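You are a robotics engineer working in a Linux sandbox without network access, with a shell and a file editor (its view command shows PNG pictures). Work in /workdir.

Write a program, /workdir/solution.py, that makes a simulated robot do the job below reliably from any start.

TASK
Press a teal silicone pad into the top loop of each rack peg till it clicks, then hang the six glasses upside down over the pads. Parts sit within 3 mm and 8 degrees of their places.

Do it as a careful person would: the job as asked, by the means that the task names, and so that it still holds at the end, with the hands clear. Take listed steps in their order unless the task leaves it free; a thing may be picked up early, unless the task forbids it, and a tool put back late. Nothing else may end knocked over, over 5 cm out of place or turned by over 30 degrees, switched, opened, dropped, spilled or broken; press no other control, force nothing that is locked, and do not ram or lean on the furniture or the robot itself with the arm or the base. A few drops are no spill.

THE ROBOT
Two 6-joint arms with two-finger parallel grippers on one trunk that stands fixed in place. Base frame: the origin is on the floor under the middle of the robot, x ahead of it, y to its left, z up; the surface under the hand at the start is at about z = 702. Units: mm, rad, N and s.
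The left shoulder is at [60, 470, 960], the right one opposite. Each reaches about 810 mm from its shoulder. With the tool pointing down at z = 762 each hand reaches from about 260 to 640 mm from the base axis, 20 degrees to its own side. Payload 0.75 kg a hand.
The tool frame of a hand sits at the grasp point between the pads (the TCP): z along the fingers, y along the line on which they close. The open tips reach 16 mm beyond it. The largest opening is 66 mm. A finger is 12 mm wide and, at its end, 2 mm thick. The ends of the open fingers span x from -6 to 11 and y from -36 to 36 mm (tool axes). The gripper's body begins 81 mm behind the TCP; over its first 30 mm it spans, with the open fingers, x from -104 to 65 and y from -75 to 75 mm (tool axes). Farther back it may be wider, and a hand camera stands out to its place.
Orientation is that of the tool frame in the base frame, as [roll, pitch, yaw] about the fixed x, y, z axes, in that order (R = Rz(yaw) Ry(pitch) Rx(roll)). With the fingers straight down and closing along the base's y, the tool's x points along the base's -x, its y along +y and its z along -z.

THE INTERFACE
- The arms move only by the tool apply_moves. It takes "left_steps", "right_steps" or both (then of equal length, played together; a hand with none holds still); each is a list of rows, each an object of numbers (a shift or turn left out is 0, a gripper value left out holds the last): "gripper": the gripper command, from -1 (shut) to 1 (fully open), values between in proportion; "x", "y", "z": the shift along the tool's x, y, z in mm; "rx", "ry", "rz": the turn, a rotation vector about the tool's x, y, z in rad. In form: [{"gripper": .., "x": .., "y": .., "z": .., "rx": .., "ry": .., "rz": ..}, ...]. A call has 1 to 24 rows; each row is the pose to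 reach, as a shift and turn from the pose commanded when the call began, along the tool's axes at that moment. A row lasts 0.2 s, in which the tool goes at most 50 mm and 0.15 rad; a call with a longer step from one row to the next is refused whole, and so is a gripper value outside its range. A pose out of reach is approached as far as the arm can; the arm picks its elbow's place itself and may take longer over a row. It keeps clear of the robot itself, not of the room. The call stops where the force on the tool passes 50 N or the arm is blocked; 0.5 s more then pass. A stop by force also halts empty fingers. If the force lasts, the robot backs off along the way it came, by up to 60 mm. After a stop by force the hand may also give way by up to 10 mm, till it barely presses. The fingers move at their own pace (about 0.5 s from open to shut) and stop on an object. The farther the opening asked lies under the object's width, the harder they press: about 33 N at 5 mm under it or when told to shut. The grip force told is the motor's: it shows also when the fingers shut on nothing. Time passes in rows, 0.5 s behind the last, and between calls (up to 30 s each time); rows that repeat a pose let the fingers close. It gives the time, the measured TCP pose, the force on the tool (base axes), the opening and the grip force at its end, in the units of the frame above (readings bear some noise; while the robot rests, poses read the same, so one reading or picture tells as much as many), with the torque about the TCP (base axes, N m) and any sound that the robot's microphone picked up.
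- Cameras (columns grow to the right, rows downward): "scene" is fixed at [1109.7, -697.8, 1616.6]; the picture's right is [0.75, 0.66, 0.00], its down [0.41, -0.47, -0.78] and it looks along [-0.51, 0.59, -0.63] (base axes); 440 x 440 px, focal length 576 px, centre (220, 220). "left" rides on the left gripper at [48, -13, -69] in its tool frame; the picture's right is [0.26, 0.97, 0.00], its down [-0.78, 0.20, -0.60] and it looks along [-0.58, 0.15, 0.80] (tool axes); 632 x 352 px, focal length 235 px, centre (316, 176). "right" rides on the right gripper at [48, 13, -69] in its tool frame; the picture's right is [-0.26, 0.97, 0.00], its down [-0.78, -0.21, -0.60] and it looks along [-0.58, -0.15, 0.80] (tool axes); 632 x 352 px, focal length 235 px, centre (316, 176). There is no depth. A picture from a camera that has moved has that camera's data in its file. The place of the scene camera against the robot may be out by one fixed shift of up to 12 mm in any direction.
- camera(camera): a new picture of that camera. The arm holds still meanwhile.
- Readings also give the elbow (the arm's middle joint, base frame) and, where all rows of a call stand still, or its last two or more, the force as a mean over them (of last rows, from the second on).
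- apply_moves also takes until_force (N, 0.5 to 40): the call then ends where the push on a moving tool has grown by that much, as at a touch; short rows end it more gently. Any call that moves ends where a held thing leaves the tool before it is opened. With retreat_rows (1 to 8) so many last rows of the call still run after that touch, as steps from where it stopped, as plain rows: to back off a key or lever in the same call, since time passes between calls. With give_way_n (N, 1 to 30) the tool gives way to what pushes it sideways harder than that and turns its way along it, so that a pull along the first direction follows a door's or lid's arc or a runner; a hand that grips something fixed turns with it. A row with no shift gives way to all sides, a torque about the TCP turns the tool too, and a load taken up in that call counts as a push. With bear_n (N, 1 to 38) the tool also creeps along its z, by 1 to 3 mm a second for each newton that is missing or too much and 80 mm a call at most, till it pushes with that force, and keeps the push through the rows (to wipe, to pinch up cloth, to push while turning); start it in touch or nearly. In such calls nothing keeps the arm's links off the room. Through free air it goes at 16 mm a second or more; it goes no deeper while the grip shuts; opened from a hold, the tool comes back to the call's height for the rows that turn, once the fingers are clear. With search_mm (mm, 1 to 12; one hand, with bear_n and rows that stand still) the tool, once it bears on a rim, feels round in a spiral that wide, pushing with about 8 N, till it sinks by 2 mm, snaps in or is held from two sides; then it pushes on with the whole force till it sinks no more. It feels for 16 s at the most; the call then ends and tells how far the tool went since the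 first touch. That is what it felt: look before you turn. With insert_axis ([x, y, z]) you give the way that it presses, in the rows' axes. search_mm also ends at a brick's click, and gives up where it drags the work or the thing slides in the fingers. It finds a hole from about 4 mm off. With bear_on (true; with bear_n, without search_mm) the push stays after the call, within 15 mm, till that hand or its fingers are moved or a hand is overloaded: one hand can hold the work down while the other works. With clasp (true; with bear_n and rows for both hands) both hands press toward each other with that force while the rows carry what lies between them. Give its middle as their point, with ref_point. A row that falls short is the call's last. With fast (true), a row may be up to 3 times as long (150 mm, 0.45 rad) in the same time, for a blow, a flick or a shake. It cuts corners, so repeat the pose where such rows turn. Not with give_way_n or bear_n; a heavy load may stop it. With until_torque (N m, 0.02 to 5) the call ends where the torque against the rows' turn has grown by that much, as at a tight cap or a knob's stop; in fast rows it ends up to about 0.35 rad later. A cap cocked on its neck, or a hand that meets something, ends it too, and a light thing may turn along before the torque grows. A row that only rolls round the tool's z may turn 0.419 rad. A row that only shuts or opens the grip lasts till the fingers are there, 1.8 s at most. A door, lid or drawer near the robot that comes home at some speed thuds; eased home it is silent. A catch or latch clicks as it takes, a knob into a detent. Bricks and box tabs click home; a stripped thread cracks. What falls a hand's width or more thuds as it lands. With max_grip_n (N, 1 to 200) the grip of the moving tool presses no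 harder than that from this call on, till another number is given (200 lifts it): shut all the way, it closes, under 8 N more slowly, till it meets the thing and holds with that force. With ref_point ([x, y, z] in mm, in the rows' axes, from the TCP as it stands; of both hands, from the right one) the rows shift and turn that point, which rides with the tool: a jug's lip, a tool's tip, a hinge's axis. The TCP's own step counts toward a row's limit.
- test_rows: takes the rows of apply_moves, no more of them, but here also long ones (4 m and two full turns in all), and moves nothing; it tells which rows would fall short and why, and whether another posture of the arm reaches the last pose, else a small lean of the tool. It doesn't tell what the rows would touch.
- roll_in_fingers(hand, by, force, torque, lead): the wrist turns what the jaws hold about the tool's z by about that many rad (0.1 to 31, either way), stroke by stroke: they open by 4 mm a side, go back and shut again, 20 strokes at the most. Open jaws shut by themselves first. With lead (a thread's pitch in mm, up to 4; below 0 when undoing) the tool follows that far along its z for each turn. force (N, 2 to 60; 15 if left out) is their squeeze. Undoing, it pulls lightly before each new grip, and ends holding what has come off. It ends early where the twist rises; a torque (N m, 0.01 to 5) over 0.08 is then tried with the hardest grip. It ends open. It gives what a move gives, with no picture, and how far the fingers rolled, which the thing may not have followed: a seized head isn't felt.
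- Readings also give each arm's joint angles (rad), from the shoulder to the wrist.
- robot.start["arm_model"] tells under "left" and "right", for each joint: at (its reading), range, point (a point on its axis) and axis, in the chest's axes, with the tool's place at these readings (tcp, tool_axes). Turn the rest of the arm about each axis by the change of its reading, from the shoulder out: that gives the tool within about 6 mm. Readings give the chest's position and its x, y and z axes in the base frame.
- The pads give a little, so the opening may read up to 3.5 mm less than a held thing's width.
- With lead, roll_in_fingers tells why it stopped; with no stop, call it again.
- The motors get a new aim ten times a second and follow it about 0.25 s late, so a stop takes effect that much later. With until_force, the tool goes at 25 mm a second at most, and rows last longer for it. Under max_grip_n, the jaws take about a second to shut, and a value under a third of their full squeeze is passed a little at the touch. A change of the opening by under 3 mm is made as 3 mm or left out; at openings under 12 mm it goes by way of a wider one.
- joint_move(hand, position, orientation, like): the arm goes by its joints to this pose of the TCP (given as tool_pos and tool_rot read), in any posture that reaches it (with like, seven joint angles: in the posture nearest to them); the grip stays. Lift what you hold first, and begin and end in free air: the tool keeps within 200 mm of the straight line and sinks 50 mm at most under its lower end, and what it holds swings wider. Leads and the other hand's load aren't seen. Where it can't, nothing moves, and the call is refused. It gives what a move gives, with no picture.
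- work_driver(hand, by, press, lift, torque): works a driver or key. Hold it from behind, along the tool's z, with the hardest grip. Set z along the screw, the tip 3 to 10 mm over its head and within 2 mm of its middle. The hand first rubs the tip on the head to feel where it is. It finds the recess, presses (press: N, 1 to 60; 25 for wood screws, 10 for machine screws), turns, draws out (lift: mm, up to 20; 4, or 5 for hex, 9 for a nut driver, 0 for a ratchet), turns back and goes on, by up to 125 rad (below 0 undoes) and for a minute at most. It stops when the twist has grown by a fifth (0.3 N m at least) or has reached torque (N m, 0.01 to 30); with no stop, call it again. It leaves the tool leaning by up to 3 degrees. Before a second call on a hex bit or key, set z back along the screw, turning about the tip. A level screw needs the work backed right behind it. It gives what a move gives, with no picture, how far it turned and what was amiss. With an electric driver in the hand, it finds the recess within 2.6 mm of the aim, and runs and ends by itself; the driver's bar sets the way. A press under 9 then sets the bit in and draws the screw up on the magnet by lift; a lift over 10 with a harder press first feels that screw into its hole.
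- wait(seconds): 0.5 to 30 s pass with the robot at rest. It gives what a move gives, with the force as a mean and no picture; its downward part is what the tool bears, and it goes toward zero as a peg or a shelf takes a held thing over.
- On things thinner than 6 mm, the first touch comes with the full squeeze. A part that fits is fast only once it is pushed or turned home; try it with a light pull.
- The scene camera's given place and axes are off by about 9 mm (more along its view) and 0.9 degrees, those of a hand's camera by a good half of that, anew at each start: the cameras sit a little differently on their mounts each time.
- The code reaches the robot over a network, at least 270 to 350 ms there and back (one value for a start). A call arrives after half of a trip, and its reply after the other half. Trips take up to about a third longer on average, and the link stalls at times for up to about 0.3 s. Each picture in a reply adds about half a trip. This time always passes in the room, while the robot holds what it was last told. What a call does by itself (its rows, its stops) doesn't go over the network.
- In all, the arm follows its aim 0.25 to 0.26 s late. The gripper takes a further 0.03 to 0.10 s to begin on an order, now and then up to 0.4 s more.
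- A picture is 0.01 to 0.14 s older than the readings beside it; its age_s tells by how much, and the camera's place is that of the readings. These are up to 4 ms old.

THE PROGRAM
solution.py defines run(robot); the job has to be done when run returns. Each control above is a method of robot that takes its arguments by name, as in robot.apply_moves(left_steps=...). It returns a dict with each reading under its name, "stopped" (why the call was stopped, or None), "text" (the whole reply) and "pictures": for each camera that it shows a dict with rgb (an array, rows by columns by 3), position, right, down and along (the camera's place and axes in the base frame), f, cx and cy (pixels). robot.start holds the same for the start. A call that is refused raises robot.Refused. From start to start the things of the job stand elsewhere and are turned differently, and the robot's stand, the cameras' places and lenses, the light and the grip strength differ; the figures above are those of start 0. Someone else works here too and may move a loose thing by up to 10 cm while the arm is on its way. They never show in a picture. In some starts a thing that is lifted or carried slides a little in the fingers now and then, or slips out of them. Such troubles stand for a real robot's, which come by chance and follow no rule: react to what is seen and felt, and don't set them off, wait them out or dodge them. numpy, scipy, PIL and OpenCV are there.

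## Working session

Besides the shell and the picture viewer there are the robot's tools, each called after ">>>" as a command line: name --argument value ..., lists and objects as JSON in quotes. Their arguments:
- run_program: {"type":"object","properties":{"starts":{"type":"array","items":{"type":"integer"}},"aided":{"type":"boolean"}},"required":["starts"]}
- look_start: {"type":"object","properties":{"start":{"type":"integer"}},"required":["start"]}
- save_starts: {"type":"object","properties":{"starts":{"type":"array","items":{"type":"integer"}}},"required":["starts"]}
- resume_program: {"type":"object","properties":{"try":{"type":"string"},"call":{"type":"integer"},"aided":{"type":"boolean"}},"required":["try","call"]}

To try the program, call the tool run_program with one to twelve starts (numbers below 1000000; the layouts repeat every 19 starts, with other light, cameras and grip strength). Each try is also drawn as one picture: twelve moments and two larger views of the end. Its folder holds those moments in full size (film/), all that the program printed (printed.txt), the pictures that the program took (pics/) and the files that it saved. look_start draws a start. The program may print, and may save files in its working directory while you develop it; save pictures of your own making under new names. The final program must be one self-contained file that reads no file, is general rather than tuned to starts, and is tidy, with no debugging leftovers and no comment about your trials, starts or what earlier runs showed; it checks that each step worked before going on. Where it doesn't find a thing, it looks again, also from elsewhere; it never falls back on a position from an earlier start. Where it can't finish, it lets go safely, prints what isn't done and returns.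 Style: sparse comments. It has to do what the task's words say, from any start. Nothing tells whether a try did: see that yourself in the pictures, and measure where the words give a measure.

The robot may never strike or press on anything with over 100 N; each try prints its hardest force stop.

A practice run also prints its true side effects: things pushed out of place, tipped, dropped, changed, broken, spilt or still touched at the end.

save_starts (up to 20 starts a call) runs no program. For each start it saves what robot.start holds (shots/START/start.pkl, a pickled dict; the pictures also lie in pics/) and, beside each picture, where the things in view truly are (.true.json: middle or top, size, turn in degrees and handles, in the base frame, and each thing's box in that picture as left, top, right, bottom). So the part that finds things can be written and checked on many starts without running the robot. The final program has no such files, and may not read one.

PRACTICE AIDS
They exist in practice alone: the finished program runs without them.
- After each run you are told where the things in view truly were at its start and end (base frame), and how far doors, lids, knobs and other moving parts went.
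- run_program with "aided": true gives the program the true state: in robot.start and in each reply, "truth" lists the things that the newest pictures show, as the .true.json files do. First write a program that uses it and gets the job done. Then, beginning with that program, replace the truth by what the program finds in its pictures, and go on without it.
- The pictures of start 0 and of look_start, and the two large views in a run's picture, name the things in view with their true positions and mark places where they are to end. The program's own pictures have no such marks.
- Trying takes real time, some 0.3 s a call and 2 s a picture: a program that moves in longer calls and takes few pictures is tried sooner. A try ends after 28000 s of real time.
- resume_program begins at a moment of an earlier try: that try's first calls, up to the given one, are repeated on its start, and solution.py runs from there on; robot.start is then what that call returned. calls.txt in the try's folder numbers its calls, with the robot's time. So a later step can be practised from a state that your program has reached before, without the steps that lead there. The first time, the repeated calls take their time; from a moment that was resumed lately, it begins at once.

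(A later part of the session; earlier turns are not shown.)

```bash
cd /workdir && cat src/h_cell.py src/f_glass.py
```

```text
# ---- The work cell: what stands where, and how the arms get about in it

def view_poses(arm, eye, target):
    """Tool poses with the camera at eye and the target in the part of the picture that the fingers leave free."""
    return frame_along(unit(np.subtract(target, eye)), eye) @ turn(2, SPINS) @ turn(0, -0.34) @ inv(arm.eye)


def off_rack(racks, spots):
    """How far spots on the table lie outside the rack's base."""
    return norm(np.maximum(np.abs(place(inv(racks), spots)[..., :2]) - (55, 100), 0)) - 32


def nearest(spots, others):
    """For each spot, the level distance to the nearest of the others."""
    gaps = np.asarray(spots)[..., None, :2] - np.reshape(others, (-1, 3))[:, :2]
    return norm(gaps).min(-1, initial=1e3)


def opens_up(gaps, path, slope, enough):
    """Whether a gap is wide enough all along a path; it may narrow toward both ends."""
    wanted = np.minimum(gaps[0] + slope * norm(path - path[0]), gaps[-1] + slope * norm(path - path[-1]))
    return (gaps > np.minimum(wanted - 15 * slope, enough)).all()


def balance(arm, path, slack):
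    """Turns the wrist along a path, so that the weight of a held glass doesn't swivel it between the fingers."""
    wrists = arm.forward(path) @ shift(-HAND * Z)
    swing = wrists[:, :3, :3] @ unit(np.cross(Y, arm.glass[:3, 2]))
    slope = np.arcsin(swing[:, 2])
    allowed = np.maximum(np.linspace(*np.abs(slope[[0, -1]]), len(path)), slack)
    turns = Rotation.from_rotvec(unit(np.cross(Z, swing)) * (slope - np.clip(slope, -allowed, allowed))[:, None])
    return arm.inverse(pose(turns.as_matrix() @ wrists[:, :3, :3], wrists[:, :3, 3]) @ shift(HAND * Z))


def rest_pose(arm):
    s = MIRROR[arm.side]
    return pose(aim(s * 20 * DEG, 80 * DEG), (330, -s * 380, 1080))


class Cell:
    def __init__(self, robot):
        self.arms = {side: Arm(robot, side) for side in SIDES}
        self.left, self.right = self.arms.values()
        self.estimate = Estimate(self.arms)
        self.pads, self.glasses, self.fallen = [], [], []
        self.padded, self.hung = set(), {}  # pegs with a pad; pegs with a glass, and by how much it is off
        self.at_work = self.home = self.way = None
        self.regrips, self.random = 0, np.random.default_rng(1)
        self.drift = np.array([0.8, 0.2, 0])  # what makes up for a glass's shift as the fingers let go of it

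    rack = property(lambda self: self.estimate.rack)
    table = property(lambda self: self.estimate.table)
    size = property(lambda self: self.estimate.size)

    def seat(self, peg):
        """The middle of a seated pad's top, in the rack's frame."""
        return self.size * (LOOPS[peg] + SEATED * Z)

    def hanging(self, peg):
        return shift(self.seat(peg) + self.size * GLASS_BASE * Z) @ turn(0, np.pi)

    def obstacles(self, arm, but=None):
        pad, glass = pad_points(self.size)[:48:6], self.size * GLASS_POINTS
        fixed = [self.size * RACK_POINTS] + [self.seat(peg) + pad for peg in self.padded]
        fixed += [place(self.hanging(peg), glass) for peg in self.hung if peg != but]
        other = self.left if arm is self.right else self.right
        hand = [hand_corners(other.width)] + ([] if other.glass is None else [place(other.glass, glass)])
        stays_at = rest_pose(other) if self.at_work == other.side else other.tool
        return np.vstack([place(self.rack, np.vstack(fixed)), place(stays_at, np.vstack(hand))]
                         + [spot + pad for spot in self.pads] + [spot + glass for spot in self.glasses]
                         + [place(lying, glass) for lying in self.fallen])

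    def room(self, arm, tools, width=OPEN, points=None):
        """The clearance at each of these poses; minus infinity out of reach."""
        room, reached = np.full(len(tools), -np.inf), arm.leeway(tools) > 0.03
        if reached.any():
            points = self.obstacles(arm) if points is None else points
            room[reached] = clearance(arm, arm.inverse(tools[reached]), points, self.table, width)
        return room

    def choose(self, arm, tools, room, cost=0, least=3, plenty=25):
        """The index of the pose that is clear, easy on the joints and near the arm's posture, or None."""
        turning = np.nan_to_num(np.abs(arm.inverse(tools) - arm.q)[:, 3:].sum(1))
        merit = np.minimum(room, plenty) + 60 * np.minimum(arm.leeway(tools), 0.35) - 1.5 * turning - cost
        return int(np.argmax(np.where(room >= least, merit, -np.inf))) if room.max() >= least else None

    def choose_low(self, arm, tools, width, cost=0):
        """The best of these poses that can also be come at from straight above, or None."""
        beneath = np.vstack([self.obstacles(arm) - depth * Z for depth in range(0, 151, 30)])
        room = self.room(arm, tools, width, beneath[beneath[:, 2] > self.table])
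        best = self.choose(arm, tools, np.minimum(room, self.room(arm, shift(60 * Z) @ tools, width)), cost)
        return None if best is None else tools[best]

    def clear_paths(self, arm, tool, width):
        """Random paths to a pose that keep clear of things, each with a cost that grows with its length and height.
        They get bolder and tighter till some are found."""
        ends, points, random, enough = np.array([arm.tool, tool]), self.obstacles(arm), self.random, 1.0
        outline = np.vstack([hand_corners(OPEN)] + ([] if arm.glass is None else [place(arm.glass, GLASS_POINTS)]))
        for effort in np.linspace(0, 1, 300):
            level, goal = ends[:, 2, 3].min() + random.uniform(0, 400 * effort ** 0.2), arm.inverse(tool)
            if effort > enough or np.isnan(goal).any():
                break
            vias = arm.inverse(shift(np.outer(np.maximum(level - ends[:, 2, 3], 0), Z)) @ ends)
            vias = np.where(np.isnan(vias), [arm.q, goal], vias)
            vias += effort * random.random() * random.normal([0, -0.4, 0, 0, 0, 0], 0.5, (2, 6))
            first, last = np.clip(vias, LOWEST, HIGHEST)
            ahead = np.clip(random.normal(0.5, effort ** 0.3, 3), 0, 1)[[0, 0, 0, 1, 1, 2]]
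            stops = [arm.q, first, first + ahead * (last - first), last, goal]
            path = np.vstack([np.linspace(a, b, 16) for a, b in zip(stops, stops[1:])])
            path = path if arm.glass is None else np.clip(balance(arm, path, 0.1 + effort ** 4), LOWEST, HIGHEST)
            if not np.abs(np.diff(path, axis=0)).max() < 0.45:
                continue
            room, tools = clearance(arm, path, points, self.table, width, arm.glass), arm.forward(path)
            tips, height = place(tools, TIP), place(tools, outline)[..., 2].min(1) - self.table
            if opens_up(room, tips, 0.2, max(33 - 43 * effort, 9)) and opens_up(height, tips[:, :2], 0.5, 130):
                LOG('   detour', effort) if effort > 0.3 and enough == 1 else 0
                enough = min(enough, effort + 0.12)
                yield stride(tools[:-1], tools[1:]) @ (height[1:] + 100), path

    def travel(self, arm, tool, width=None):
        """Goes to a pose, once the other arm has made way."""
        if self.at_work not in (arm.side, None):
            idle, self.at_work = self.arms[self.at_work], None
            self.travel(idle, rest_pose(idle))
        self.at_work, width = arm.side, width if arm.pad is None and arm.glass is None else None
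        paths = sorted(self.clear_paths(arm, tool, max(arm.width, width or 0)), key=lambda found: found[0])
        if not paths:
            raise Failed(f"the {arm.side} arm finds no clear way")
        arm.follow(arm.pace(paths[0][1], 200 if arm.glass is None else 150), width=width)

    def view(self, arm, eye, target, roll=None):
        """A picture of the target from this place, or None where the hand can't go."""
        tools = view_poses(arm, eye, target)
        q = np.nan_to_num(arm.inverse(tools))
        cost = 5 * np.abs(q[:, 3]) + (0 if roll is None else 20 * np.abs(q[:, 5] - roll))
        best = self.choose(arm, tools, self.room(arm, tools), cost, least=20)
        if best is None:
            return None
        self.travel(arm, tools[best], width=OPEN)
        return arm.look()

    def view_down(self, target, height):
        arm = self.left if target[1] > 0 else self.right
        out = (target - SHOULDER[arm.side]) * [1, 1, 0]
        return self.view(arm, target - unit(out) * max(norm(out) - 470, 0) + height * Z, target)

    def sight_rack(self, arm, view, slid=3.0):
        """Updates the estimate. Returns the rack's pose, as this very picture has it if it shows enough."""
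        self.estimate.loosen(slid)
        sighting = self.estimate.sight(arm, view.rgb, 60 if self.hung else 27)
        if sighting is None:
            return self.rack
        self.estimate.absorb([sighting])
        return arm.camera @ inv(scaled(sighting[2], self.size))

    def find_rack_by_pads(self, view):
        """Hung glasses hide the rack's wires, but the pads show through them."""
        unseen = np.pad(view.hidden[9:-9, 9:-9], 9, constant_values=True)
        sure = np.float32(teal(view.rgb) > 0.15) * ~unseen
        likely = np.where(unseen, np.float32(0.15), sure)
        inner, outer = (np.vstack([self.seat(peg) + ring(radius, 0, 8) for peg in self.padded]) for radius in (10, 24))

        def score(racks, sigma):
            cameras = inv(racks) @ view.camera
            return (sample(blur(likely, sigma), project(cameras, inner))
                    - sample(blur(sure, sigma), project(cameras, outer))).mean(1)

        span = 144 if self.right.glass is None else 48
        steps = grid([0], [0], SPINS[29:44], np.arange(-span, span + 1, 8), np.arange(-span, span + 1, 8), [0])
        rough = self.rack @ twist(steps[np.argmax(score(self.rack @ twist(steps), 5) - 2e-4 * norm(steps))])
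        step = search([lambda d, s=s: score(rough @ twist(d), s) for s in (5, 4, 3, 3)], (0, 0, 0.04, 4, 4, 0))
        rack = rough @ twist(step)
        LOG('  by pads', untwist(inv(self.rack) @ rack) * [57, 57, 57, 1, 1, 1], score(rack[None], 2))
        KEEP('bypads', view=view, rack=rack, size=self.size)
        if score(rack[None], 2)[0] < 0.45:
            return False
        self.estimate.put(rack)
        self.sight_rack(self.right, view)
        return True

    def seek_rack(self):
        for eye in ((-130, -90, 430), (-230, -130, 426), (-160, -250, 446), (-200, 0, 400))[not self.hung:]:
            middle, up = self.rack[:3, 3], 20 if self.hung and self.right.glass is None else 100
            view = self.view(self.right, np.maximum(middle + eye, (280, -400, 0)), middle + up * Z, roll=0)
            if view and (self.find_rack_by_pads(view) if self.hung else self.estimate.find_rack(self.right, view.rgb)):
                TRUE('glass rack', self.rack[:3, 3] + 114.5 * Z)
                return
        raise Failed("the rack wasn't found")

    def fit_camera(self, arm):
        best = 0
        for x, y in ((330, 330), (400, 470), (300, 200)):
            spot = np.array([x, -MIRROR[arm.side] * y, 1000])
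            arm.swing(pose(aim(heading_of(spot - SHOULDER[arm.side]), 115 * DEG), spot))
            widths, pictures = zip(*[(arm.grip(width), arm.look().rgb) for width in (26, 46, OPEN)])
            eye, quality = fit_eye(arm.side, pictures, widths)
            LOG('eye', arm.side, untwist(inv(nominal_eye(arm.side)) @ eye) * [1000, 1000, 1000, 1, 1, 1], quality)
            if quality > best:
                best, arm.eye, self.estimate.eyes[arm.side] = quality, eye, eye
            if best > 0.7:
                break
        arm.swing(rest_pose(arm))

    def calibrate(self):
        """Looks at the rack from many postures, which fixes its pose and the arms' errors. Returns the views."""
        estimate, sightings, views = self.estimate, [], []
        for arm in self.arms.values():
            self.fit_camera(arm)
        self.seek_rack()
        prior = estimate.mean.copy(), estimate.cov + np.diag(np.r_[100, 100, 0, 1, np.zeros(37)] ** 2)
        for arm in (self.right, self.left):
            for bearing, away, up, roll in ((0, 260, 400, 0), (-35, 230, 330, 0), (-10, 260, 290, 0),
                                            (0, 130, 400, 1.5), (40, 260, 400, 1.5), (-30, 200, 400, 2.8),
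                                            (30, 230, 370, -1.5), (0, 150, 400, -2.8)):
                middle = self.rack[:3, 3]
                way = heading_of(SHOULDER[arm.side] - middle) + MIRROR[arm.side] * bearing * DEG
                view = self.view(arm, middle + [away * np.cos(way), away * np.sin(way), up], middle + 100 * Z, roll)
                sighting = view and estimate.sight(arm, view.rgb, 50)
                if sighting:
                    sightings.append(sighting)
                    views.append((arm, arm.q, view))
                    estimate.absorb(sightings, prior)
            if sum(sighting[0] == arm.side for sighting in sightings) < 3:
                raise Failed(f"the {arm.side} camera doesn't make out the rack")
        LOG('rack', estimate.mean[:3], estimate.mean[3] / DEG, self.size * 100, 'zero', estimate.mean[5:11] / DEG, estimate.mean[23:29] / DEG)
        return [view._replace(camera=arm.forward(q) @ arm.eye) for arm, q, view in views]

    def spot_loose_pads(self, views):
        seats, spots, found = place(self.rack, [self.seat(peg) for peg in range(6)]), [], []
        for view in views:
            eye = view.camera[:3, 3]
            spots += [spot for spot, share in spot_pads(view, self.table, self.size) if 0.45 < share < 1.35
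                      and all(norm(np.cross(seats[peg] - eye, unit(spot - eye))) > 25 for peg in self.padded)]
        spots = np.reshape(spots, (-1, 3))
        while len(spots):
            gaps = norm(spots[:, None] - spots)
            gaps = gaps[np.argmax((gaps < 12).sum(1))]
            found.append(np.median(spots[gaps < 12], 0))
            spots = spots[gaps > 28]
        return found

    def spot_loose_glasses(self, views):
        found = spot_glasses(views, (200, -500), (900, 750), self.table, self.size)
        return [spot for spot, score in found if score > 0.32 and off_rack(self.rack, spot) > 22]

    def fallen_glasses(self, views):
        """Looks closely at grainy spots that nothing accounts for. Gives the poses of glasses that lie still there."""
        for spot in spot_grainy(views, self.table):
            if nearest(spot, self.glasses) < 55 or off_rack(self.rack, spot) < 25:
                continue
            for _ in range(20):
                before, view = spot, self.view_down(spot + 40 * Z, 230)
                spot, glass, quality = fit_fallen_glass(view, spot, self.size) if view else (spot, None, 0)
                if quality < 0.5 or norm(spot - before) < 4:
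                    break
            if quality > 0.55 and nearest(spot, self.glasses) > 65:
                yield glass

    def survey(self, views=(), near=(300, 0, 0)):
        """Looks over the table from more and more places, till all loose pads and glasses are found."""
        views, wanted = list(views), (6 - len(self.padded), 6 - len(self.hung))
        targets = grid([270, 450, 650], [-430, -230, -30, 130, 320, 510], [self.table + 50])
        targets = targets[np.argsort(nearest(targets, near))]
        for group in [[]] + np.array_split(targets, 6):
            views += filter(None, [self.view_down(target, 340) for target in group])
            pads, glasses = self.spot_loose_pads(views), self.spot_loose_glasses(views) if views else []
            if len(pads) >= wanted[0] and len(glasses) >= wanted[1]:
                break
        self.pads, self.glasses = pads[:wanted[0]], glasses[:wanted[1]]
        self.fallen = list(itertools.islice(self.fallen_glasses(views), wanted[1] - len(self.glasses)))
        LOG('survey', len(views), 'pads', np.reshape(pads, (-1, 3))[:, :2].round().tolist(), 'glasses', np.reshape(glasses, (-1, 3))[:, :2].round().tolist())
# ---- Glasses: the origin is the middle of the foot, z points to the mouth

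GLASS_HEIGHT, GLASS_RIM, GLASS_BASE = 104.0, 40.3, 11.0
LYING = 86.5 * DEG


def wall_radius(height):
    return 34.2 + 0.067 * height


def line_field(image, sigma):
    """Rows that give, times (1, cos 2a, sin 2a), how clearly a dark line with its normal at angle a passes a pixel."""
    soft = blur(np.log(image + 12), sigma)
    xx, xy, yy = (cv2.Sobel(soft, cv2.CV_32F, i, 2 - i) * sigma ** 2 / 4 for i in (2, 1, 0))
    return np.dstack([xx + yy, xx - yy, 2 * xy]) / (2 * np.sqrt(xx ** 2 + 2 * xy ** 2 + yy ** 2) + 0.03)[..., None]


def rim_votes(view, corner, shape, step, radius):
    """For a level grid of places: how well a rim there shows in this view, and how much of it isn't hidden."""
    local = inv(view.camera) @ np.c_[[0, step, 0, 0], [step, 0, 0, 0], np.r_[corner, 1]]
    warp = np.c_[FOCAL * np.eye(3)[:, :2], np.r_[CENTRE, 1]] @ local[:3]
    flat, shown = (cv2.warpPerspective(image, warp, shape[::-1], flags=cv2.INTER_LINEAR | cv2.WARP_INVERSE_MAP)
                   for image in (grey(view.rgb), np.float32(~view.hidden)))
    rows, columns = np.ogrid[:shape[0], :shape[1]]
    x, y, height = (view.camera[:3, 3] - corner) / step
    shown *= (np.hypot(rows - x, columns - y) < 1.6 * height) & (warp[2, 0] * columns + warp[2, 1] * rows > -warp[2, 2])
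    shown = cv2.erode(shown, np.ones((5, 5)))
    field = line_field(flat, 1.5 / step) * shown[..., None]
    rows, columns = np.mgrid[-1:1:(2 * int(radius / step) + 5) * 1j, -1:1:(2 * int(radius / step) + 5) * 1j]
    band = np.maximum(1 - np.abs(np.hypot(rows, columns) * (len(rows) // 2) - radius / step), 0)
    band, angle = band / band.sum(), 2 * np.arctan2(rows, columns)
    votes = sum(cv2.filter2D(field[..., i], -1, band * wave) for i, wave in enumerate((1, np.cos(angle), np.sin(angle))))
    return votes, cv2.filter2D(shown, -1, band)


def spot_glasses(views, low, high, table, size, step=1.5, slack=3.0):
    """Feet of upright glasses between two corners on the table, with their scores, the clearest first."""
    corner, shape = np.r_[low[:2], table + size * (GLASS_HEIGHT - 1)], tuple(np.int32(np.subtract(high, low)[:2] / step))
    votes, shown = 0, 0.3
    for view in views:
        more, seen = rim_votes(view, corner, shape, step, size * GLASS_RIM)
        votes = votes + seen * cv2.dilate(more, np.ones((2 * int(slack / step) + 1,) * 2))
        shown = shown + seen ** 2
    score = blur(votes / shown, 0.5 + slack / step / 2)
    peaks = np.argwhere((score == ndimage.maximum_filter(score, int(100 / step))) & (score > 0.15))
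    found = [(np.r_[corner[:2] + step * peak, table], score[tuple(peak)]) for peak in peaks]
    return sorted(found, key=lambda f: -f[1])


def edge_field(rgb):
    """Rows that give, times (cos 2a, sin 2a), how clearly an edge with its normal at angle a passes a pixel."""
    soft = blur(np.log(grey(rgb) + 12), 0.7)
    x, y = (cv2.Scharr(soft, cv2.CV_32F, i, 1 - i) / 32 for i in (1, 0))
    return np.dstack([x * x - y * y, 2 * x * y]) / (blur(x * x + y * y, 1.2) + 0.02 ** 2)[..., None]


def glass_lines(eye):
    """Rows of point, tangent and weight: the star under the foot, the foot's edge and the outline as seen from eye."""
    def wall(angles, heights):
        return np.c_[np.cos(angles) * wall_radius(heights), np.sin(angles) * wall_radius(heights), heights]

    rows = [np.c_[ring(r, 3.5, 2 * r), ring(1, 0, 2 * r), [0.5] * (2 * r)] for r in (5, 8, 11, 14, 18)]
    rows.append(np.c_[ring(34.75, 5.25, 120), np.cross(Z, ring(1, 0, 120)), np.ones(120)])
    half = np.arccos(np.clip(wall_radius(eye[2]) / norm(eye[:2]), -1, 1))
    if half > 0.4:
        angles = heading_of(eye) + np.linspace(-half, half, 30)
        rim = wall(angles, np.full(30, GLASS_HEIGHT))
        rows.append(np.c_[rim, unit(np.cross(Z, rim)), np.ones(30)])
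        for side in (wall(angle, np.linspace(12, 100, 20)) for angle in angles[[0, -1]]):
            rows.append(np.c_[side, unit(np.gradient(side, axis=0)), np.full(20, 0.7)])
    return np.vstack(rows)


def fit_glass(views, guess, spread, size, pivot=0.0):
    """Fits a glass that is seen from its foot's side, and may have tilted about a point so far up its axis.
    Returns its pose and how well its lines show."""
    def posed(steps):
        return guess @ shift(pivot * Z) @ twist(steps) @ shift(-pivot * Z)

    def score(steps, sigma):
        total, shown = -0.5 * norm(steps / spread) ** 2, 20
        for camera, edges, lines in seen:
            pixels, normals = across(inv(posed(steps)) @ camera, size * lines[:, :3], lines[:, 3:6])
            field, (x, y) = sample(blur(edges, sigma), pixels), np.moveaxis(normals, -1, 0)
            weights = in_view(pixels) * lines[:, 6]
            total = total + ((field[..., 0] * (x * x - y * y) + field[..., 1] * 2 * x * y) * weights).sum(1)
            shown = shown + weights.sum(1)
        return total, shown

    seen = [(v.camera, edge_field(v.rgb), glass_lines(place(inv(guess), v.camera[:3, 3]) / size)) for v in views]
    step = search([lambda d, s=s: score(d, s)[0] for s in (3, 2.5, 2, 1.5, 1.2, 1, 1, 1)], spread, 400)
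    return posed(step), np.divide(*score(step[None], 1))[0]


def fit_hung_glass(view, guess, size):
    rough, _ = fit_glass([view], guess, (0.001, 0.001, 0.001, 9, 9, 0.1), size)
    fits = [fit_glass([view], first, (0.008, 0.008, 0.001, 2, 2, 1), size)
            for first in (guess, shift(-1.5 * Z) @ rough, shift(2 * Z) @ rough)]
    return max(fits, key=lambda fit: fit[1])


def pad_under(view, glass, size):
    """The way from a glass's axis to the pad that shows through its foot, or None."""
    camera, colour = inv(glass) @ view.camera, teal(view.rgb)
    foot = project(camera, np.vstack([ring(r, 10.2, 3 * r) for r in range(2, 29, 2)]))
    low, high = np.percentile(sample(colour, foot[None]), (20, 88))
    colour = blur(np.float32(np.clip(4 * (colour - low) / max(high - low, 0.12) - 2, -1, 1)), 1)
    offsets = grid(np.arange(-14, 14, 0.35), np.arange(-14, 14, 0.35), [0])
    rings = size * np.vstack([ring(r, 10.2, 40) for r in range(14, 20)])
    inner, outer = np.split(project(camera, offsets[:, None] + rings), 2, 1)
    shown = in_view(inner) & in_view(outer)
    score = ((sample(colour, inner) - sample(colour, outer)) * shown).sum(1) / (2 * shown.sum(1) + 10)
    LOG('   under', score.max()) if score.max() < 0.5 else 0
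    return glass[:3, :3] @ offsets[score > 0.95 * score.max()].mean(0) if score.max() > 0.3 else None


def grain(view):
    """Near 1 where the picture shows a fine colourless pattern such as a glass's, near -1 elsewhere."""
    corners = cv2.cornerMinEigenVal(blur(np.log(grey(view.rgb) + 25), 0.7), 3)
    rough, colour = blur(np.sqrt(np.maximum(corners, 1e-9)), 1), blur(balanced(view.rgb), 2)
    level = 2 * np.log(rough / np.hypot(np.percentile(rough[~view.hidden], 40), 0.012))
    return np.float32(np.clip(np.minimum(level, 3 - 20 * np.ptp(colour, 2) / (colour.max(2) + 20)), -1, 1) * ~view.hidden)


def tipped_glass(spot, heading, tilt, size):
    """A glass that touches the table, with its middle over a spot."""
    half = size * GLASS_HEIGHT / 2
    middle = spot + np.multiply.outer(half * np.abs(np.cos(tilt)) + size * wall_radius(0) * np.sin(tilt), Z)
    return shift(middle) @ turn(2, heading) @ turn(1, tilt) @ shift(-half * Z)


def spot_grainy(views, table):
    """Spots on the table over which all views show a fine pattern, the clearest first."""
    spots, total, shown = grid(np.arange(190, 830, 10), np.arange(-500, 750, 10), [table]), 0, 10
    for view in views:
        pixels = project(view.camera, spots[:, None] + np.vstack([ring(15, 60, 4), ring(30, 38, 12)]))
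        near = norm((spots - view.camera[:3, 3])[:, None, :2]) < 330
        weights = in_view(pixels) * near * sample(np.float32(~view.hidden), pixels)
        total, shown = total + (sample(grain(view), pixels) * weights).sum(1), shown + weights.sum(1)
    score = (total / shown).reshape(64, -1)
    score = np.where(score == ndimage.maximum_filter(score, 11), score, 0).ravel()
    LOG('  grainy', np.c_[spots[:, :2], score][np.argsort(-score)[:(score > 0.1).sum()]].round(2).tolist())
    return spots[np.argsort(-score)[:(score > 0.25).sum()]]


def fit_fallen_glass(view, spot, size):
    """Fits a glass on its side or upside down. Returns its spot, its pose and how well its outline holds the grain."""
    image, outline = grain(view), size * np.vstack([ring(wall_radius(h) + 2, h, 24) for h in (-1, GLASS_HEIGHT + 1)])

    def contrast(glass):
        hull = cv2.convexHull(np.int32(project(inv(glass) @ view.camera, outline)))
        inside = cv2.fillConvexPoly(np.zeros(image.shape, np.uint8), hull, 1)
        return cv2.mean(image, inside)[0] - cv2.mean(image, cv2.dilate(inside, np.ones((15, 15))) - inside)[0] / 3

    def fit(heading, tilt):
        def posed(steps):
            return tipped_glass(spot + steps * [1, 1, 0], heading + steps[..., 2], tilt, size)

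        step = search([lambda steps: np.array([contrast(glass) for glass in posed(steps)])] * 8, (20, 20, 0.5), 250)
        return spot + step * [1, 1, 0], posed(step), contrast(posed(step))

    fits = [fit(heading, LYING) for heading in SPINS[::18]] + [fit(0, np.pi)]
    LOG('  lying', *[np.r_[f[0][:2], heading_of(f[1][:3, 2]) / DEG, f[2]] for f in fits])
    return max(fits, key=lambda f: f[2])
```

```bash
cd /workdir && sed -n 1,70p src/d_rack.py; cat src/l_fallen.py; cat debug.py; cat t/o52.py
```

```text
# ---- The rack: x across it, y along its handle, z up from the table

LOOPS = grid([64.2, -63.3], [86.7, -8.6, -101.9], [165])


def handle(y):
    return np.c_[0 * y, y, 198.2 + 28 * np.cos(np.minimum(np.abs(y) / 42.1, np.pi / 2))]


def rack_wires():
    """Rows of point, tangent and radius."""
    rows = []

    def wire(points, radius):
        points = np.asarray(points, float)
        rows.append(np.c_[(points[1:] + points[:-1]) / 2, unit(np.diff(points, axis=0)), [radius] * (len(points) - 1)])

    for loop in LOOPS:
        out = np.sign(loop[0]) * X
        knee, foot = loop - 8.5 * out - 1.5 * Z, loop - 23.2 * out + [3, 0, -130.3]
        for half in (-15.05 * Y, 15.05 * Y):
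            wire(np.linspace(foot, knee, 11) + half, 1.25)
            wire(np.linspace(knee, loop, 3) + half, 1.25)
        t = np.linspace(0, np.pi, 11)[:, None]
        wire(loop + 15.6 * (Y * np.cos(t) + out * np.sin(t)), 1.25)
    for s in (-1, 1):
        wire(np.linspace((0.6 + 25.5 * s, -100, 29), (0.6 + 25.5 * s, 100, 29), 17), 1.6)
        wire(np.linspace((-45, 129.6 * s, 7.4), (45, 129.6 * s, 7.4), 7), 3)
        for across_sign in (-1, 1):
            wire((ring(30.6, 7.4, 20)[:6] + [53.1, 98.9, 0]) * [across_sign, s, 1], 3)
        wire(np.linspace((0, 127.9 * s, 30), (0, 123.3 * s, 185), 11), 3.7)
        wire(handle(s * np.linspace(70, 110, 5)), 3.7)
    wire(handle(np.linspace(-50, 50, 11)), 3.7)
    return np.vstack(rows)


WIRES = rack_wires()


def gold(rgb):
    image = balanced(rgb)
    r, g, b = image.transpose(2, 0, 1)
    return np.clip(((r + g) / 2 - b - 0.5 * np.abs(0.85 * r - g)) / (image.mean(2) + 30), -0.05, 0.5)


def wire_scores(golden, cameras, sigma, wires=WIRES[::2]):
    image = np.clip(golden - 0.03, 0, 0.2)
    image = np.clip(blur(image, sigma) - blur(image, 3 * sigma), -0.1 / sigma, 0.1 / sigma)
    image[[0, -1]] = image[:, [0, -1]] = 0
    return sample(image, project(cameras, wires[:, :3])).sum(1)


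def match_wires(golden, camera, reach):
    pixels, normals = across(camera, WIRES[:, :3], WIRES[:, 3:6])
    depth = place(inv(camera), WIRES[:, :3])[:, 2]
    use = (depth > 30) & in_view(pixels) & (norm(np.cross(unit(WIRES[:, :3] - camera[:3, 3]), WIRES[:, 3:6])) > 0.2)
    use[0] |= not use.any()
    pixels, normals = pixels[use], normals[use]
    width = np.hypot(np.minimum(WIRES[use, 6] * FOCAL / np.maximum(depth[use], 30), 12) * 0.9, 0.8)
    steps, taps = np.linspace(-1, 1, 41) * (reach + 0.3 * width)[:, None], np.linspace(-3, 3, 13)
    kernel = (1 - taps ** 2) * np.exp(-taps ** 2 / 2)
    probes = pixels[:, None, None] + (steps[..., None] + width[:, None, None] * taps)[..., None] * normals[:, None, None]
    along = (normals[:, ::-1] * [1, -1])[:, None, None]
    ridge = np.mean([sample(golden, probes + a * along) @ (kernel - kernel.mean()) for a in (-1.2, 0, 1.2)], 0)
    inner, i = ridge[:, 1:-1], np.arange(len(pixels))
    peaks = (inner >= ridge[:, :-2]) & (inner > ridge[:, 2:]) & (inner > 0.125)
    j = np.argmax(peaks * inner * np.exp(-np.linspace(-1, 1, 39) ** 2), 1) + 1
    found = peaks[i, j - 1]
    off = steps[i, j] + (steps[:, 1] - steps[:, 0]) * peak_offset(ridge[i, j - 1], ridge[i, j], ridge[i, j + 1])
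    weighted = normals / np.hypot(1, 0.4 * width)[:, None]
# ---- Glasses that have slipped and fallen

def plan_raising(cell, glass):
    """An arm and its tool poses: down before a lying glass's mouth, in over its wall, and up with it till it stands."""
    spot, share = np.r_[place(glass, GLASS_HEIGHT / 2 * Z)[:2], cell.table + 4], np.linspace(0, 1, 7)[:, None]
    rising = tipped_glass(spot, heading_of(glass[:3, 2]) + share * SPINS[9::9], LYING * (1 - share), cell.size)
    coming = np.array([shift(110 * Z) @ glass @ shift(29 * Z), glass @ shift(29 * Z), glass])
    stages, grips = np.vstack([np.broadcast_to(coming[:, None], rising[:3].shape), rising]), rim_grips(cell, 0 * Z)[0]
    tools = (stages[:, :, None] @ grips[place(glass @ grips, TIP)[:, 2] > cell.table + 22]).reshape(10, -1, 4, 4)
    for arm in (cell.left, cell.right):
        steady = (np.abs(np.diff(arm.inverse(tools), axis=0)) < 0.9).all((0, 2))
        ways = tools[:, steady & (arm.leeway(tools).min(0) > 0.1)]
        room = np.min([cell.room(arm, stage, 30) for stage in ways], 0)
        if (room > 6).any():
            merit = np.minimum(room, 25) - 15 * ways[:, :, 2, 2].max(0) - 2 * np.ptp(arm.inverse(ways), 0).sum(1)
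            return arm, ways[:, np.argmax(np.where(room > 6, merit, -np.inf))]
    return None


def raise_glass(cell, arm, tools):
    LOG('raise', arm.side, angle_between(tools[:, :3, 2], -Z) / DEG)
    cell.travel(arm, tools[0], width=30)
    with arm.dip():
        with suppress(Failed):
            arm.line(*tools[1:3], speed=45)
            if arm.grip(0) > 1.2:
                arm.line(*tools[3:], speed=60)
                arm.lower(shift(-2 * Z) @ tools[-1])
            else:
                arm.line(tools[1], speed=45)
        LOG('  raised', arm.width)
        arm.release(30)


def pull_glass(cell, glass):
    """Draws a lying glass along foot first, with the open fingers set astride it."""
    flip, lean = grid([0, np.pi], np.arange(-45, 46, 15) * DEG).T
    top, pull = shift(place(glass, 20 * Z) + 22 * Z), shift(glass[:3, 2] * [-90, -90, 0])
    tools = top @ turn(2, heading_of(glass[:3, 2]) + flip) @ turn(1, np.pi + lean) @ shift(-TIP)
    for arm in (cell.left, cell.right):
        room = np.min([cell.room(arm, move @ tools, 60) for move in (shift(60 * Z), np.eye(4), pull)], 0)
        best = cell.choose(arm, tools, room, 100 * np.abs(lean))
        if best is not None and off_rack(cell.rack, (pull @ glass)[:3, 3]) > 30:
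            LOG('pull', arm.side, lean[best] / DEG)
            cell.travel(arm, shift(60 * Z) @ tools[best], width=55 * cell.size)
            with arm.dip():
                arm.line(shift(8 * Z) @ tools[best], speed=50)
                arm.lower(shift(4 * Z) @ tools[best])
                return arm.line(pull @ shift(-3 * Z) @ arm.forward(arm.goal), speed=30, loaded=True)
    raise Failed("a glass lies where no hand can get at it")


def take_upturned_glass(cell, glass):
    arm = cell.right
    tool = cell.choose_low(arm, glass @ turn(2, SPINS) @ inv(FOOT_HOLD), OPEN)
    if tool is None:
        raise Failed("a glass stands where no hand can get at it")
    cell.travel(arm, shift(100 * Z) @ tool, width=OPEN)
    with arm.dip():
        grip_foot(cell, find_foot(cell, tool @ FOOT_HOLD))


def retrieve_glass(cell, glass):
    """Takes a glass that is upside down; stands one up that lies on its side, or else draws it into the open."""
    if glass[2, 2] < -0.5:
        take_upturned_glass(cell, glass)
    elif plan := plan_raising(cell, glass):
        raise_glass(cell, *plan)
    else:
        pull_glass(cell, glass)
import pickle as _pk, os as _os
np.set_printoptions(precision=2,suppress=True,linewidth=200)
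_S=dict(n=0,t=0,last=None,robot=None,quiet=False)
def LOG(*a):
    if len(a)==1 and a[0] is None: return
    if _S['quiet']: return
    a=[round(float(v),2) if isinstance(v,(float,np.floating)) else v for v in a]
    if _S['robot'] is None: print(*a); return
    with open('log.txt','a') as f: print('%d %.0f'%(_S['n'],_S['t']),*a,file=f)
def KEEP(tag,**k):
    if _S['robot'] is None: return
    with open('keep.pkl','ab') as f: _pk.dump(dict({a:tuple(b) if isinstance(b,View) else b for a,b in k.items()},tag=tag,n=_S['n'],truth=things(),W=_S.get('W')),f)
def SAVE(cell,tag=''):
    robots={s:a.robot for s,a in cell.arms.items()}
    for a in cell.arms.values(): a.robot=None
    n=_S['n']; _pk.dump(dict(vars(cell),arms={s:vars(a) for s,a in cell.arms.items()},left=0,right=0,estimate={k:v for k,v in vars(cell.estimate).items() if k!='arms'},_W=_S.get('W')),open('state_%d.pkl'%n,'wb')); LOG('SAVED',n,tag)
    for s,a in cell.arms.items(): a.robot=robots[s]
def LOAD(robot,folder,n,cls=None):
    d=_pk.load(open('/workdir/runs/%s/state_%d.pkl'%(folder,n),'rb')); _S['n']=n; robot.start=robot.wait(seconds=.5); cell=(cls or Cell)(robot)
    for s,a in cell.arms.items(): vars(a).update(d['arms'][s],robot=robot); a.read(robot.start)
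    vars(cell.estimate).update(d['estimate']); _S['W']=d['_W']
    vars(cell).update({k:v for k,v in d.items() if k not in ('arms','left','right','estimate','_W')}); cell.random=np.random.default_rng(1) if 'random' not in d else cell.random; return cell
def gauge(cell):
    t=_S['robot'].start.get('truth')
    if not t: return
    t=_S['rack'][0]; _S['W']=cell.rack@inv(pose(turn(2,(t['yaw']+90)*DEG),(*t['centre'][:2],t['foot_top_z'][0]))); LOG('gauge',_S['W'][:3,3],heading_of(_S['W'][:3,0])/DEG,'size',t['size'][0]/2.62)
def things(name=''):
    t=(_S['last'] or {}).get('truth') or []; t=t['things'] if isinstance(t,dict) else t
    return [x for x in t if name in x['name']]
def TRUE(name,near,tag=''):
    L=things(name)
    if L:
        W=_S.get('W',np.eye(4)); t=min(L,key=lambda t:norm(place(W,t['centre'])-near)); LOG('  true',tag,name,t['centre'],'est-true',near-place(W,t['centre']),'tilt',t['tilt'],'yaw',t.get('yaw')); return t
def kept(folder):
    out=[]
    with open(folder+'/keep.pkl','rb') as f:
        while True:
            try: out.append(_pk.load(f))
            except EOFError: return out
class Spy:
    def __init__(s,r): s._r=r; s.start=r.start; s.Refused=r.Refused; _S['robot']=s; _S['last']=r.start
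    def __getattr__(s,k):
        def f(**kw):
            _S['n']+=1; r=getattr(s._r,k)(**kw); _S['t']=r.get('time',_S['t'])
            if r.get('pictures'):
                _S['last']=r; _S['rack']=things('glass rack') or _S.get('rack'); _S['pads']=(_S.get('pads',[])+[t['centre'] for t in things('silicone') if t['centre'][2]>850])
            if k=='apply_moves' and _S.get('trace'):
                with open('trace.pkl','ab') as f: _pk.dump((_S['n'],kw,{a:b for a,b in r.items() if a not in('pictures','truth','text')}),f)
            if r.get('stopped') or r.get('heard'): LOG('  !',r.get('stopped'),r.get('heard'))
            for key in r:
                if 'reach' in key: LOG('  !',key,r[key])
            return r
        return f
if 'run' in globals():
    _run=run
    def run(robot): _run(Spy(robot))
VERBOSE=False
def draw(rgb,uv,box=None,k=2,gamma=.7,r=1.):
    x0,y0,x1,y1=box or (0,0,rgb.shape[1],rgb.shape[0])
    im=cv2.warpAffine((255*(rgb/255.)**gamma).astype(np.uint8),np.array([[k,0,(.5-x0)*k-.5],[0,k,(.5-y0)*k-.5]],float),(int((x1-x0)*k),int((y1-y0)*k)),flags=cv2.INTER_CUBIC)
    for U,c in zip(uv if isinstance(uv,list) else [uv],((255,0,0),(0,255,0),(0,120,255),(255,255,0))):
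        for u in U.reshape(-1,2): cv2.circle(im,tuple(np.round(((u-[x0,y0]+.5)*k-.5)*16).clip(-99999,99999).astype(int).tolist()),int(16*r),c,-1,cv2.LINE_AA,4)
    return im
def CHECK(peg,seen,off):
    G=things('embossed'); W=_S.get('W')
    if not G or W is None or not _S.get('pads'): return
    g=min(G,key=lambda t:norm((place(W,t['centre'])-seen[:3,3])[:2])); p=min(_S['pads'][::-1],key=lambda p:round(norm(np.subtract(p,g['centre'])[:2])/30))
    d=(W[:3,:3]@np.subtract(p,g['centre'])*[1,1,0])@seen[:3,:2]
    LOG('  TRUEOFF',peg,d,'err',None if off is None else off@seen[:3,:2]-d,'tilt',g['tilt'],'rack',[(*t['centre'][:2],t['yaw']) for t in things('glass rack')])
def FINAL():
    r=_S['robot']
    if not _S.get('W') is not None: return
    T={}
    for cam in ('scene','right','left'):
        r.camera(camera=cam)
        for t in things(): T[t['name'],tuple(t['centre'])]=t
    G=np.array([t['centre'] for t in T.values() if 'emboss' in t['name'] and t['centre'][2]>800]); R=[t for t in T.values() if t['name']=='glass rack'] or _S.get('rack')
    if len(G)<6 or not R: return LOG('FINAL',len(G),R)
    R=R[0]; best=None
    for yaw in R['yaw']+90+np.linspace(-.6,.6,7):
        g=place(inv(pose(turn(2,yaw*DEG),R['centre'])),G); L=LOOPS*R['size'][0]/262
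        d=(g[np.argmin(norm((g[None]-L[:,None])[...,:2]),1)]-L)[:,:2]
        if best is None or (d**2).sum()<(best**2).sum(): best=d
    LOG('FINAL',best.round(1).tolist(),'max',norm(best).max(),'tilts',sorted(t['tilt'] for t in T.values() if 'emboss' in t['name'])[0])
def OFFS(tag='',cams=('scene',)):
    r=_S['robot']; T={}
    if r is None or _S.get('W') is None: return
    for cam in cams:
        r.camera(camera=cam)
        for t in things(): T[t['name'],tuple(t['centre'])]=t
    GL=[t for t in T.values() if 'emboss' in t['name'] and t['centre'][2]>790]; G=np.array([t['centre'] for t in GL]); R=[t for t in T.values() if t['name']=='glass rack']
    if not len(G) or not R: return LOG('OFFS',tag,len(G),R)
    R=R[0]; best=None; L=LOOPS*R['size'][0]/262
    for yaw in R['yaw']+90+np.linspace(-.5,.5,7):
        g=place(inv(pose(turn(2,yaw*DEG),R['centre'])),G); k=np.argmin(norm((g[:,None]-L[None])[...,:2]),1)
        d=(g-L[k])[np.argsort(k),:2]
        if best is None or (d**2).sum()<(best**2).sum(): best=d
    LOG('OFFS',tag,R['centre'],R['yaw'],R['tilt'],'mean',best.mean(0),best.round(0).astype(int).tolist(),min(t['tilt'] for t in GL))
from views import *
rec=[]
def follow(self,path,loaded=False,rest=2,width=None):
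    if self.glass is not None:
        T=self.forward(np.array(path)); a=T[:,:3,:3]@unit(np.cross(Y,self.glass[:3,2])); h=place(T@self.glass,GLASS_POINTS)[...,2].min(1)
        rec.append('%s g%.2f h%d n%d'%(self.side[0],np.abs(a[:,2]).max(),h.max()-c.table,len(path)))
    self.q=self.goal=path[-1]
    if width is not None: self.width=width
Arm.follow=follow
lib.LOG=lambda *a: rec.append('EFF%.2f'%a[1]) if 'detour' in str(a[0]) else rec.append('%d %d %d %d %d e%.2f'%a[1:7]) if a[0]=='handover' else 0
for d in sorted(glob.glob('/workdir/runs/09[49]*'))[int(sys.argv[1])::2]:
    run=os.path.basename(d); done=set()
    for n in states(run):
        c=state(run,n); c.random=np.random.default_rng(n)
        if len(c.padded)<6 or not c.glasses or c.right.glass is not None or len(c.hung) in done or c.left.glass is not None: continue
        done.add(len(c.hung)); rec.clear(); t0=time.time()
        try:
            spot=c.glasses.pop(np.argmin(nearest(c.glasses,SHOULDER['left']))); arm,grip=go_over_glass(c,spot); arm.glass=inv(grip)@shift(spot); arm.width=4
            if angle_between(arm.tool[:3,2],-Z)>24*DEG: set_aside(c,arm); done.discard(len(c.hung))
            else:
                left,right=c.left,c.right; offer,spin=plan_handover(c,left.glass); c.travel(left,offer@inv(left.glass))
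                glass,c.at_work=left.tool@left.glass@turn(2,spin),None
                c.travel(right,glass@shift(-100*Z)@inv(FOOT_HOLD),width=OPEN); right.glass=FOOT_HOLD; right.width=62; left.glass=None; c.at_work='left'
                go_over_peg(c,[p for p in PEG_ORDER if p not in c.hung][0],FOOT_HOLD,120)
        except Failed as e: rec.append(e)
        print(run[9:],n,len(c.hung),*rec,'%.0fs'%(time.time()-t0),sep=' | ',flush=True)
```

```bash
cd /workdir && cat src/j_slide.py; cat t/views.py
```

```text
# ---- Sliding the rack by an end of its handle

BAR = np.array([0, -90.0, 198])
BASE = grid([-78, 78], [-122, 0, 122], [0])
NEAR, FAR = turn(2, [0, np.pi])
TRAIL = 220.0
HAUL_REACH, SWING_REACH = 680.0, 708.0


def dragged(rack, *legs):
    """Poses that the rack passes while its handle is led along straight legs; it trails as a cart does."""
    bar, heading, poses = place(rack, BAR), heading_of(rack[:3, 1]), []
    for stop, count in legs:
        share, back = np.linspace(0, 1, count)[bool(poses):, None], heading_of(bar - stop)
        headings = back + 2 * np.arctan(np.tan((heading - back) / 2) * np.exp(-share * norm(stop - bar) / TRAIL))
        poses.append(pose(turn(2, headings - np.pi / 2), bar + share[..., None] * (stop - bar)) @ shift(-BAR))
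        bar, heading = stop, headings[-1]
    return np.swapaxes(np.concatenate(poses), 0, 1)


def plan_slide(cell):
    """A way that brings all pegs within the right arm's reach, over the part of the table next to the robot."""
    rack, shoulder = cell.home, SHOULDER["right"]
    inward, onward, reach, bearing = grid([0, 20, 50, 100], [25, 50], [325, 345, 365], np.arange(30, 61, 3) * DEG).T
    via = place(rack, BAR - np.outer(inward, X) - np.outer(onward, Y))
    goal = np.c_[shoulder[0] + reach * np.cos(bearing), shoulder[1] + reach * np.sin(bearing), via[:, 2]]
    ways = dragged(rack, (via, 4), (goal, 13))
    base = place(ways, BASE).reshape(len(ways), -1, 3)
    before = place(inv(rack), base)
    wrists = place(ways[:, -1], LOOPS * [2.1, 1.3, 1]) - shoulder
    cost = norm(wrists[..., :2]).max(1) + 0.1 * (inward + onward) + 3 * np.maximum(255 - base[..., 0].min(1), 0)
    cost += 3 * np.maximum(np.minimum(before[..., 0] + 100, -180 - before[..., 1]), 0).max(1)
    for spot in cell.glasses:
        cost += 25 * in_the_way(np.swapaxes(ways, 0, 1), spot, 60)
    return ways[np.argmin(cost)]


def apart(racks, rack):
    step = inv(rack) @ racks
    return np.maximum(norm(step[..., :2, 3]), 95 * np.abs(heading_of(step[..., :3, 0])))


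def choose_hold(cell, arm, end, ahead, lifting):
    """A hold on this end of the handle, and how many of the poses ahead the arm can follow with it. For lifting,
    the hand leans to the side, which brings a finger under the handle."""
    roll, lean, flip = grid(np.arange(-45, 46, 5), np.arange(-10, 51, 10), [90, -90]).T * DEG
    bar, points = place(end, cell.size * BAR), cell.obstacles(arm)
    holds = shift(bar) @ turn(1, roll) @ turn(0, np.pi + MIRROR[arm.side] * lean) @ turn(2, flip) @ shift(-Z)
    tools, points = cell.rack @ holds, points[norm(points - place(cell.rack, bar)) > 36]
    beyond = shift(8 * Z + 18 * arm.outward(place(ahead[-1], bar)) if lifting else 0 * Z) @ ahead[:, None] @ holds
    ease = np.minimum(arm.leeway(beyond), arm.leeway(beyond @ shift(-45 * Z)))
    stretch = nearest(place(ahead, bar), SHOULDER[arm.side])[:, None]
    bearable = stretch < max(stretch[0] + 5, SWING_REACH if end is NEAR else HAUL_REACH)
    runs = np.cumprod((ease > 0.1) & bearable, 0).sum(0)
    room = np.minimum(cell.room(arm, tools, 20, points=points), cell.room(arm, tools @ shift(-45 * Z), 20))
    cost = 8 * lean - 8 * runs + (-60 * np.minimum(np.abs(roll), 0.6) if lifting else 15 * np.abs(roll))
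    best = cell.choose(arm, tools, np.where(runs > 1, room, -np.inf), cost, least=6)
    if best is None:
        raise Failed("the rack's handle is out of reach")
    LOG('  hold', arm.side, bar[1], roll[best] / DEG, lean[best] / DEG, flip[best] / DEG, room[best], runs[best], len(ahead), stretch[[0, runs[best] - 1], 0])
    return holds[best], runs[best]


@contextmanager
def holding(cell, arm, end, ahead, lifting=False):
    """Holds an end of the handle meanwhile. Gives the tool's poses for those of the rack, as far as the arm gets."""
    hold, count = choose_hold(cell, arm, end, ahead, lifting)
    cell.travel(arm, cell.rack @ hold @ shift(-45 * Z), width=20)
    grip = cell.sight_rack(arm, arm.look()) @ hold
    try:
        for back in (22, 0):
            arm.line(grip @ shift(-back * Z), speed=40)
            arm.settle(grip @ shift(-back * Z), (3, 1.2, 2))
        if not 2 < arm.grip(0) < 12:
            raise Failed("the rack's handle wasn't gripped")
        yield ahead[:count] @ hold
    finally:
        cell.estimate.put(arm.tool @ inv(hold))
        cell.estimate.loosen(10)
        arm.relax()
        arm.release(20)
        arm.line(arm.tool @ shift(-45 * Z), speed=60)


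def draw_near(cell):
    ahead = cell.way[min(np.argmin(apart(cell.way, cell.rack)), len(cell.way) - 2):]
    with holding(cell, cell.right, NEAR, ahead) as tools:
        for part in np.array_split(tools, -(-len(tools) // 3)) + [tools[-1:]] * 2:
            cell.right.drag(part, 45)


def led_to(rack, end, spot):
    """Poses that the rack passes while this end of its handle goes straight to a spot."""
    return dragged(rack @ end, (spot[None], 3 + int(nearest(place(rack @ end, BAR), spot) / 12)))[0] @ end


def next_haul(cell):
    """The arm, the end and the poses that come next on the way home: the right arm takes the far end as far as it
    can, the left one takes it on, and the near end is swung after it. Each arm moves away from its shoulder."""
    rack, left, right = cell.rack, SHOULDER["left"], SHOULDER["right"]
    near, far = (place(cell.home @ end, BAR + 10 * Y) - 17 * X for end in (NEAR, FAR))
    swing = led_to(rack, NEAR, near)
    if nearest(place(rack @ FAR, BAR), far) < 45 and apart(cell.home, swing[-1]) < 32:
        return cell.right, NEAR, swing
    if nearest(place(rack @ FAR, BAR), right) > HAUL_REACH - 65:
        return cell.left, FAR, led_to(rack, FAR, far)
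    aside = max(nearest(far, right) - HAUL_REACH, 0) * unit((left - far) * [1, 1, 0])
    return cell.right, FAR, led_to(rack, FAR, far + aside)


def haul_home(cell):
    """The leading end is raised, since a rack that scrapes along on all its feet judders, and its glasses wander."""
    arm, end, ahead = next_haul(cell)
    with holding(cell, arm, end, ahead, lifting=True) as tools:
        tools = tools @ inv(tools[0]) @ arm.tool
        try:
            arm.push(tools[0], (4 + 1.6 * len(cell.hung)) * Z, speed=10)
            for tool in [*tools[::2], tools[-1]]:
                arm.heave(shift(9 * Z) @ tool)
        finally:
            raised = (arm.tool - tools[0])[2, 3]
            down = -Z - (arm.tool @ inv(tools[0]) @ ahead[0] @ end)[:3, 1]
            arm.push(shift(raised * down) @ arm.tool, np.zeros(3), speed=8)
            LOG('  down', raised, (arm.tool - tools[0])[2, 3], (arm.tool - tools[-1])[:2, 3])


def slide(cell, goal, near_enough, move):
    for allowed in near_enough + np.array([0, 0, 0, 0, 4, 8]):
        cell.seek_rack()
        LOG('slide: off', apart(goal, cell.rack), cell.rack[:2, 3], heading_of(cell.rack[:3, 0]) / DEG)
        LOG(OFFS()) if cell.hung else 0
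        if apart(goal, cell.rack) < allowed:
            return True
        move(cell)
    raise Failed("the rack doesn't slide to its place")


def bring_rack(cell, failures):
    return slide(cell, cell.way[-1], 15 + 8 * failures, draw_near)


def return_rack(cell, failures):
    empty_hands(cell)
    return cell.way is None or slide(cell, cell.home, 36 + 2 * failures, haul_home)


def clear_way(cell, failures):
    """Sets aside one thing that lies in the rack's way. Tells whether the way is clear."""
    for look_again in (True, False):
        cell.way = plan_slide(cell)
        pads = [i for i, spot in enumerate(cell.pads) if not pad_can_stay(cell.way, spot)]
        glasses = [i for i, spot in enumerate(cell.glasses) if in_the_way(cell.way, spot, 60)]
        LOG('in the way', pads, glasses)
        pads.sort(key=lambda i: norm(cell.pads[i] - SHOULDER["right"]))
        jobs = [(take_glass, i) for i in glasses] + [(take_pad, i) for i in pads]
        if jobs:
            take, index = jobs[failures % len(jobs)]
            set_aside(cell, take(cell, index))
            return False
        if look_again:
            cell.survey()
    return True
from st import *
import json,glob,os
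from PIL import Image
S0=pickle.load(open('/workdir/shots/0/start.pkl','rb'))
cam=lambda p: pose(np.c_[p['right'],p['down'],p['along']],p['position'])
def picmap(run):
    d='/workdir/runs/'+run
    calls=[int(l.split()[0]) for l in open(d+'/calls.txt') if 'camera' in l]
    pics=sorted([p for p in glob.glob(d+'/pics/*.png') if not os.path.basename(p).startswith('000')],key=lambda p:int(os.path.basename(p).split('_')[0]))
    return dict(zip(calls[::-1],pics[::-1]))
def states(run): return sorted(int(f.split('_')[-1][:-4]) for f in glob.glob('/workdir/runs/%s/state_*.pkl'%run))
def views(run,c,a,b):
    out=[]
    for n,f in sorted(picmap(run).items()):
        side=f.split('_')[-1][:-4]
        if not a<=n<=b or side=='scene': continue
        j=json.load(open(f[:-3]+'json')); p=S0['pictures'][side]
        tool=pose(Rotation.from_euler("xyz", S0[side + "_tool_rot"]).as_matrix(),S0[side+'_tool_pos'])
        arm=c.arms[side]; q=inverse(side,cam(j)@inv(cam(p))@tool)
        if np.isnan(q).any(): continue
        out.append((n,side,View(np.array(Image.open(f).convert('RGB')),arm.forward(q)@arm.eye,finger_mask(arm.eye,66))))
    return out
```

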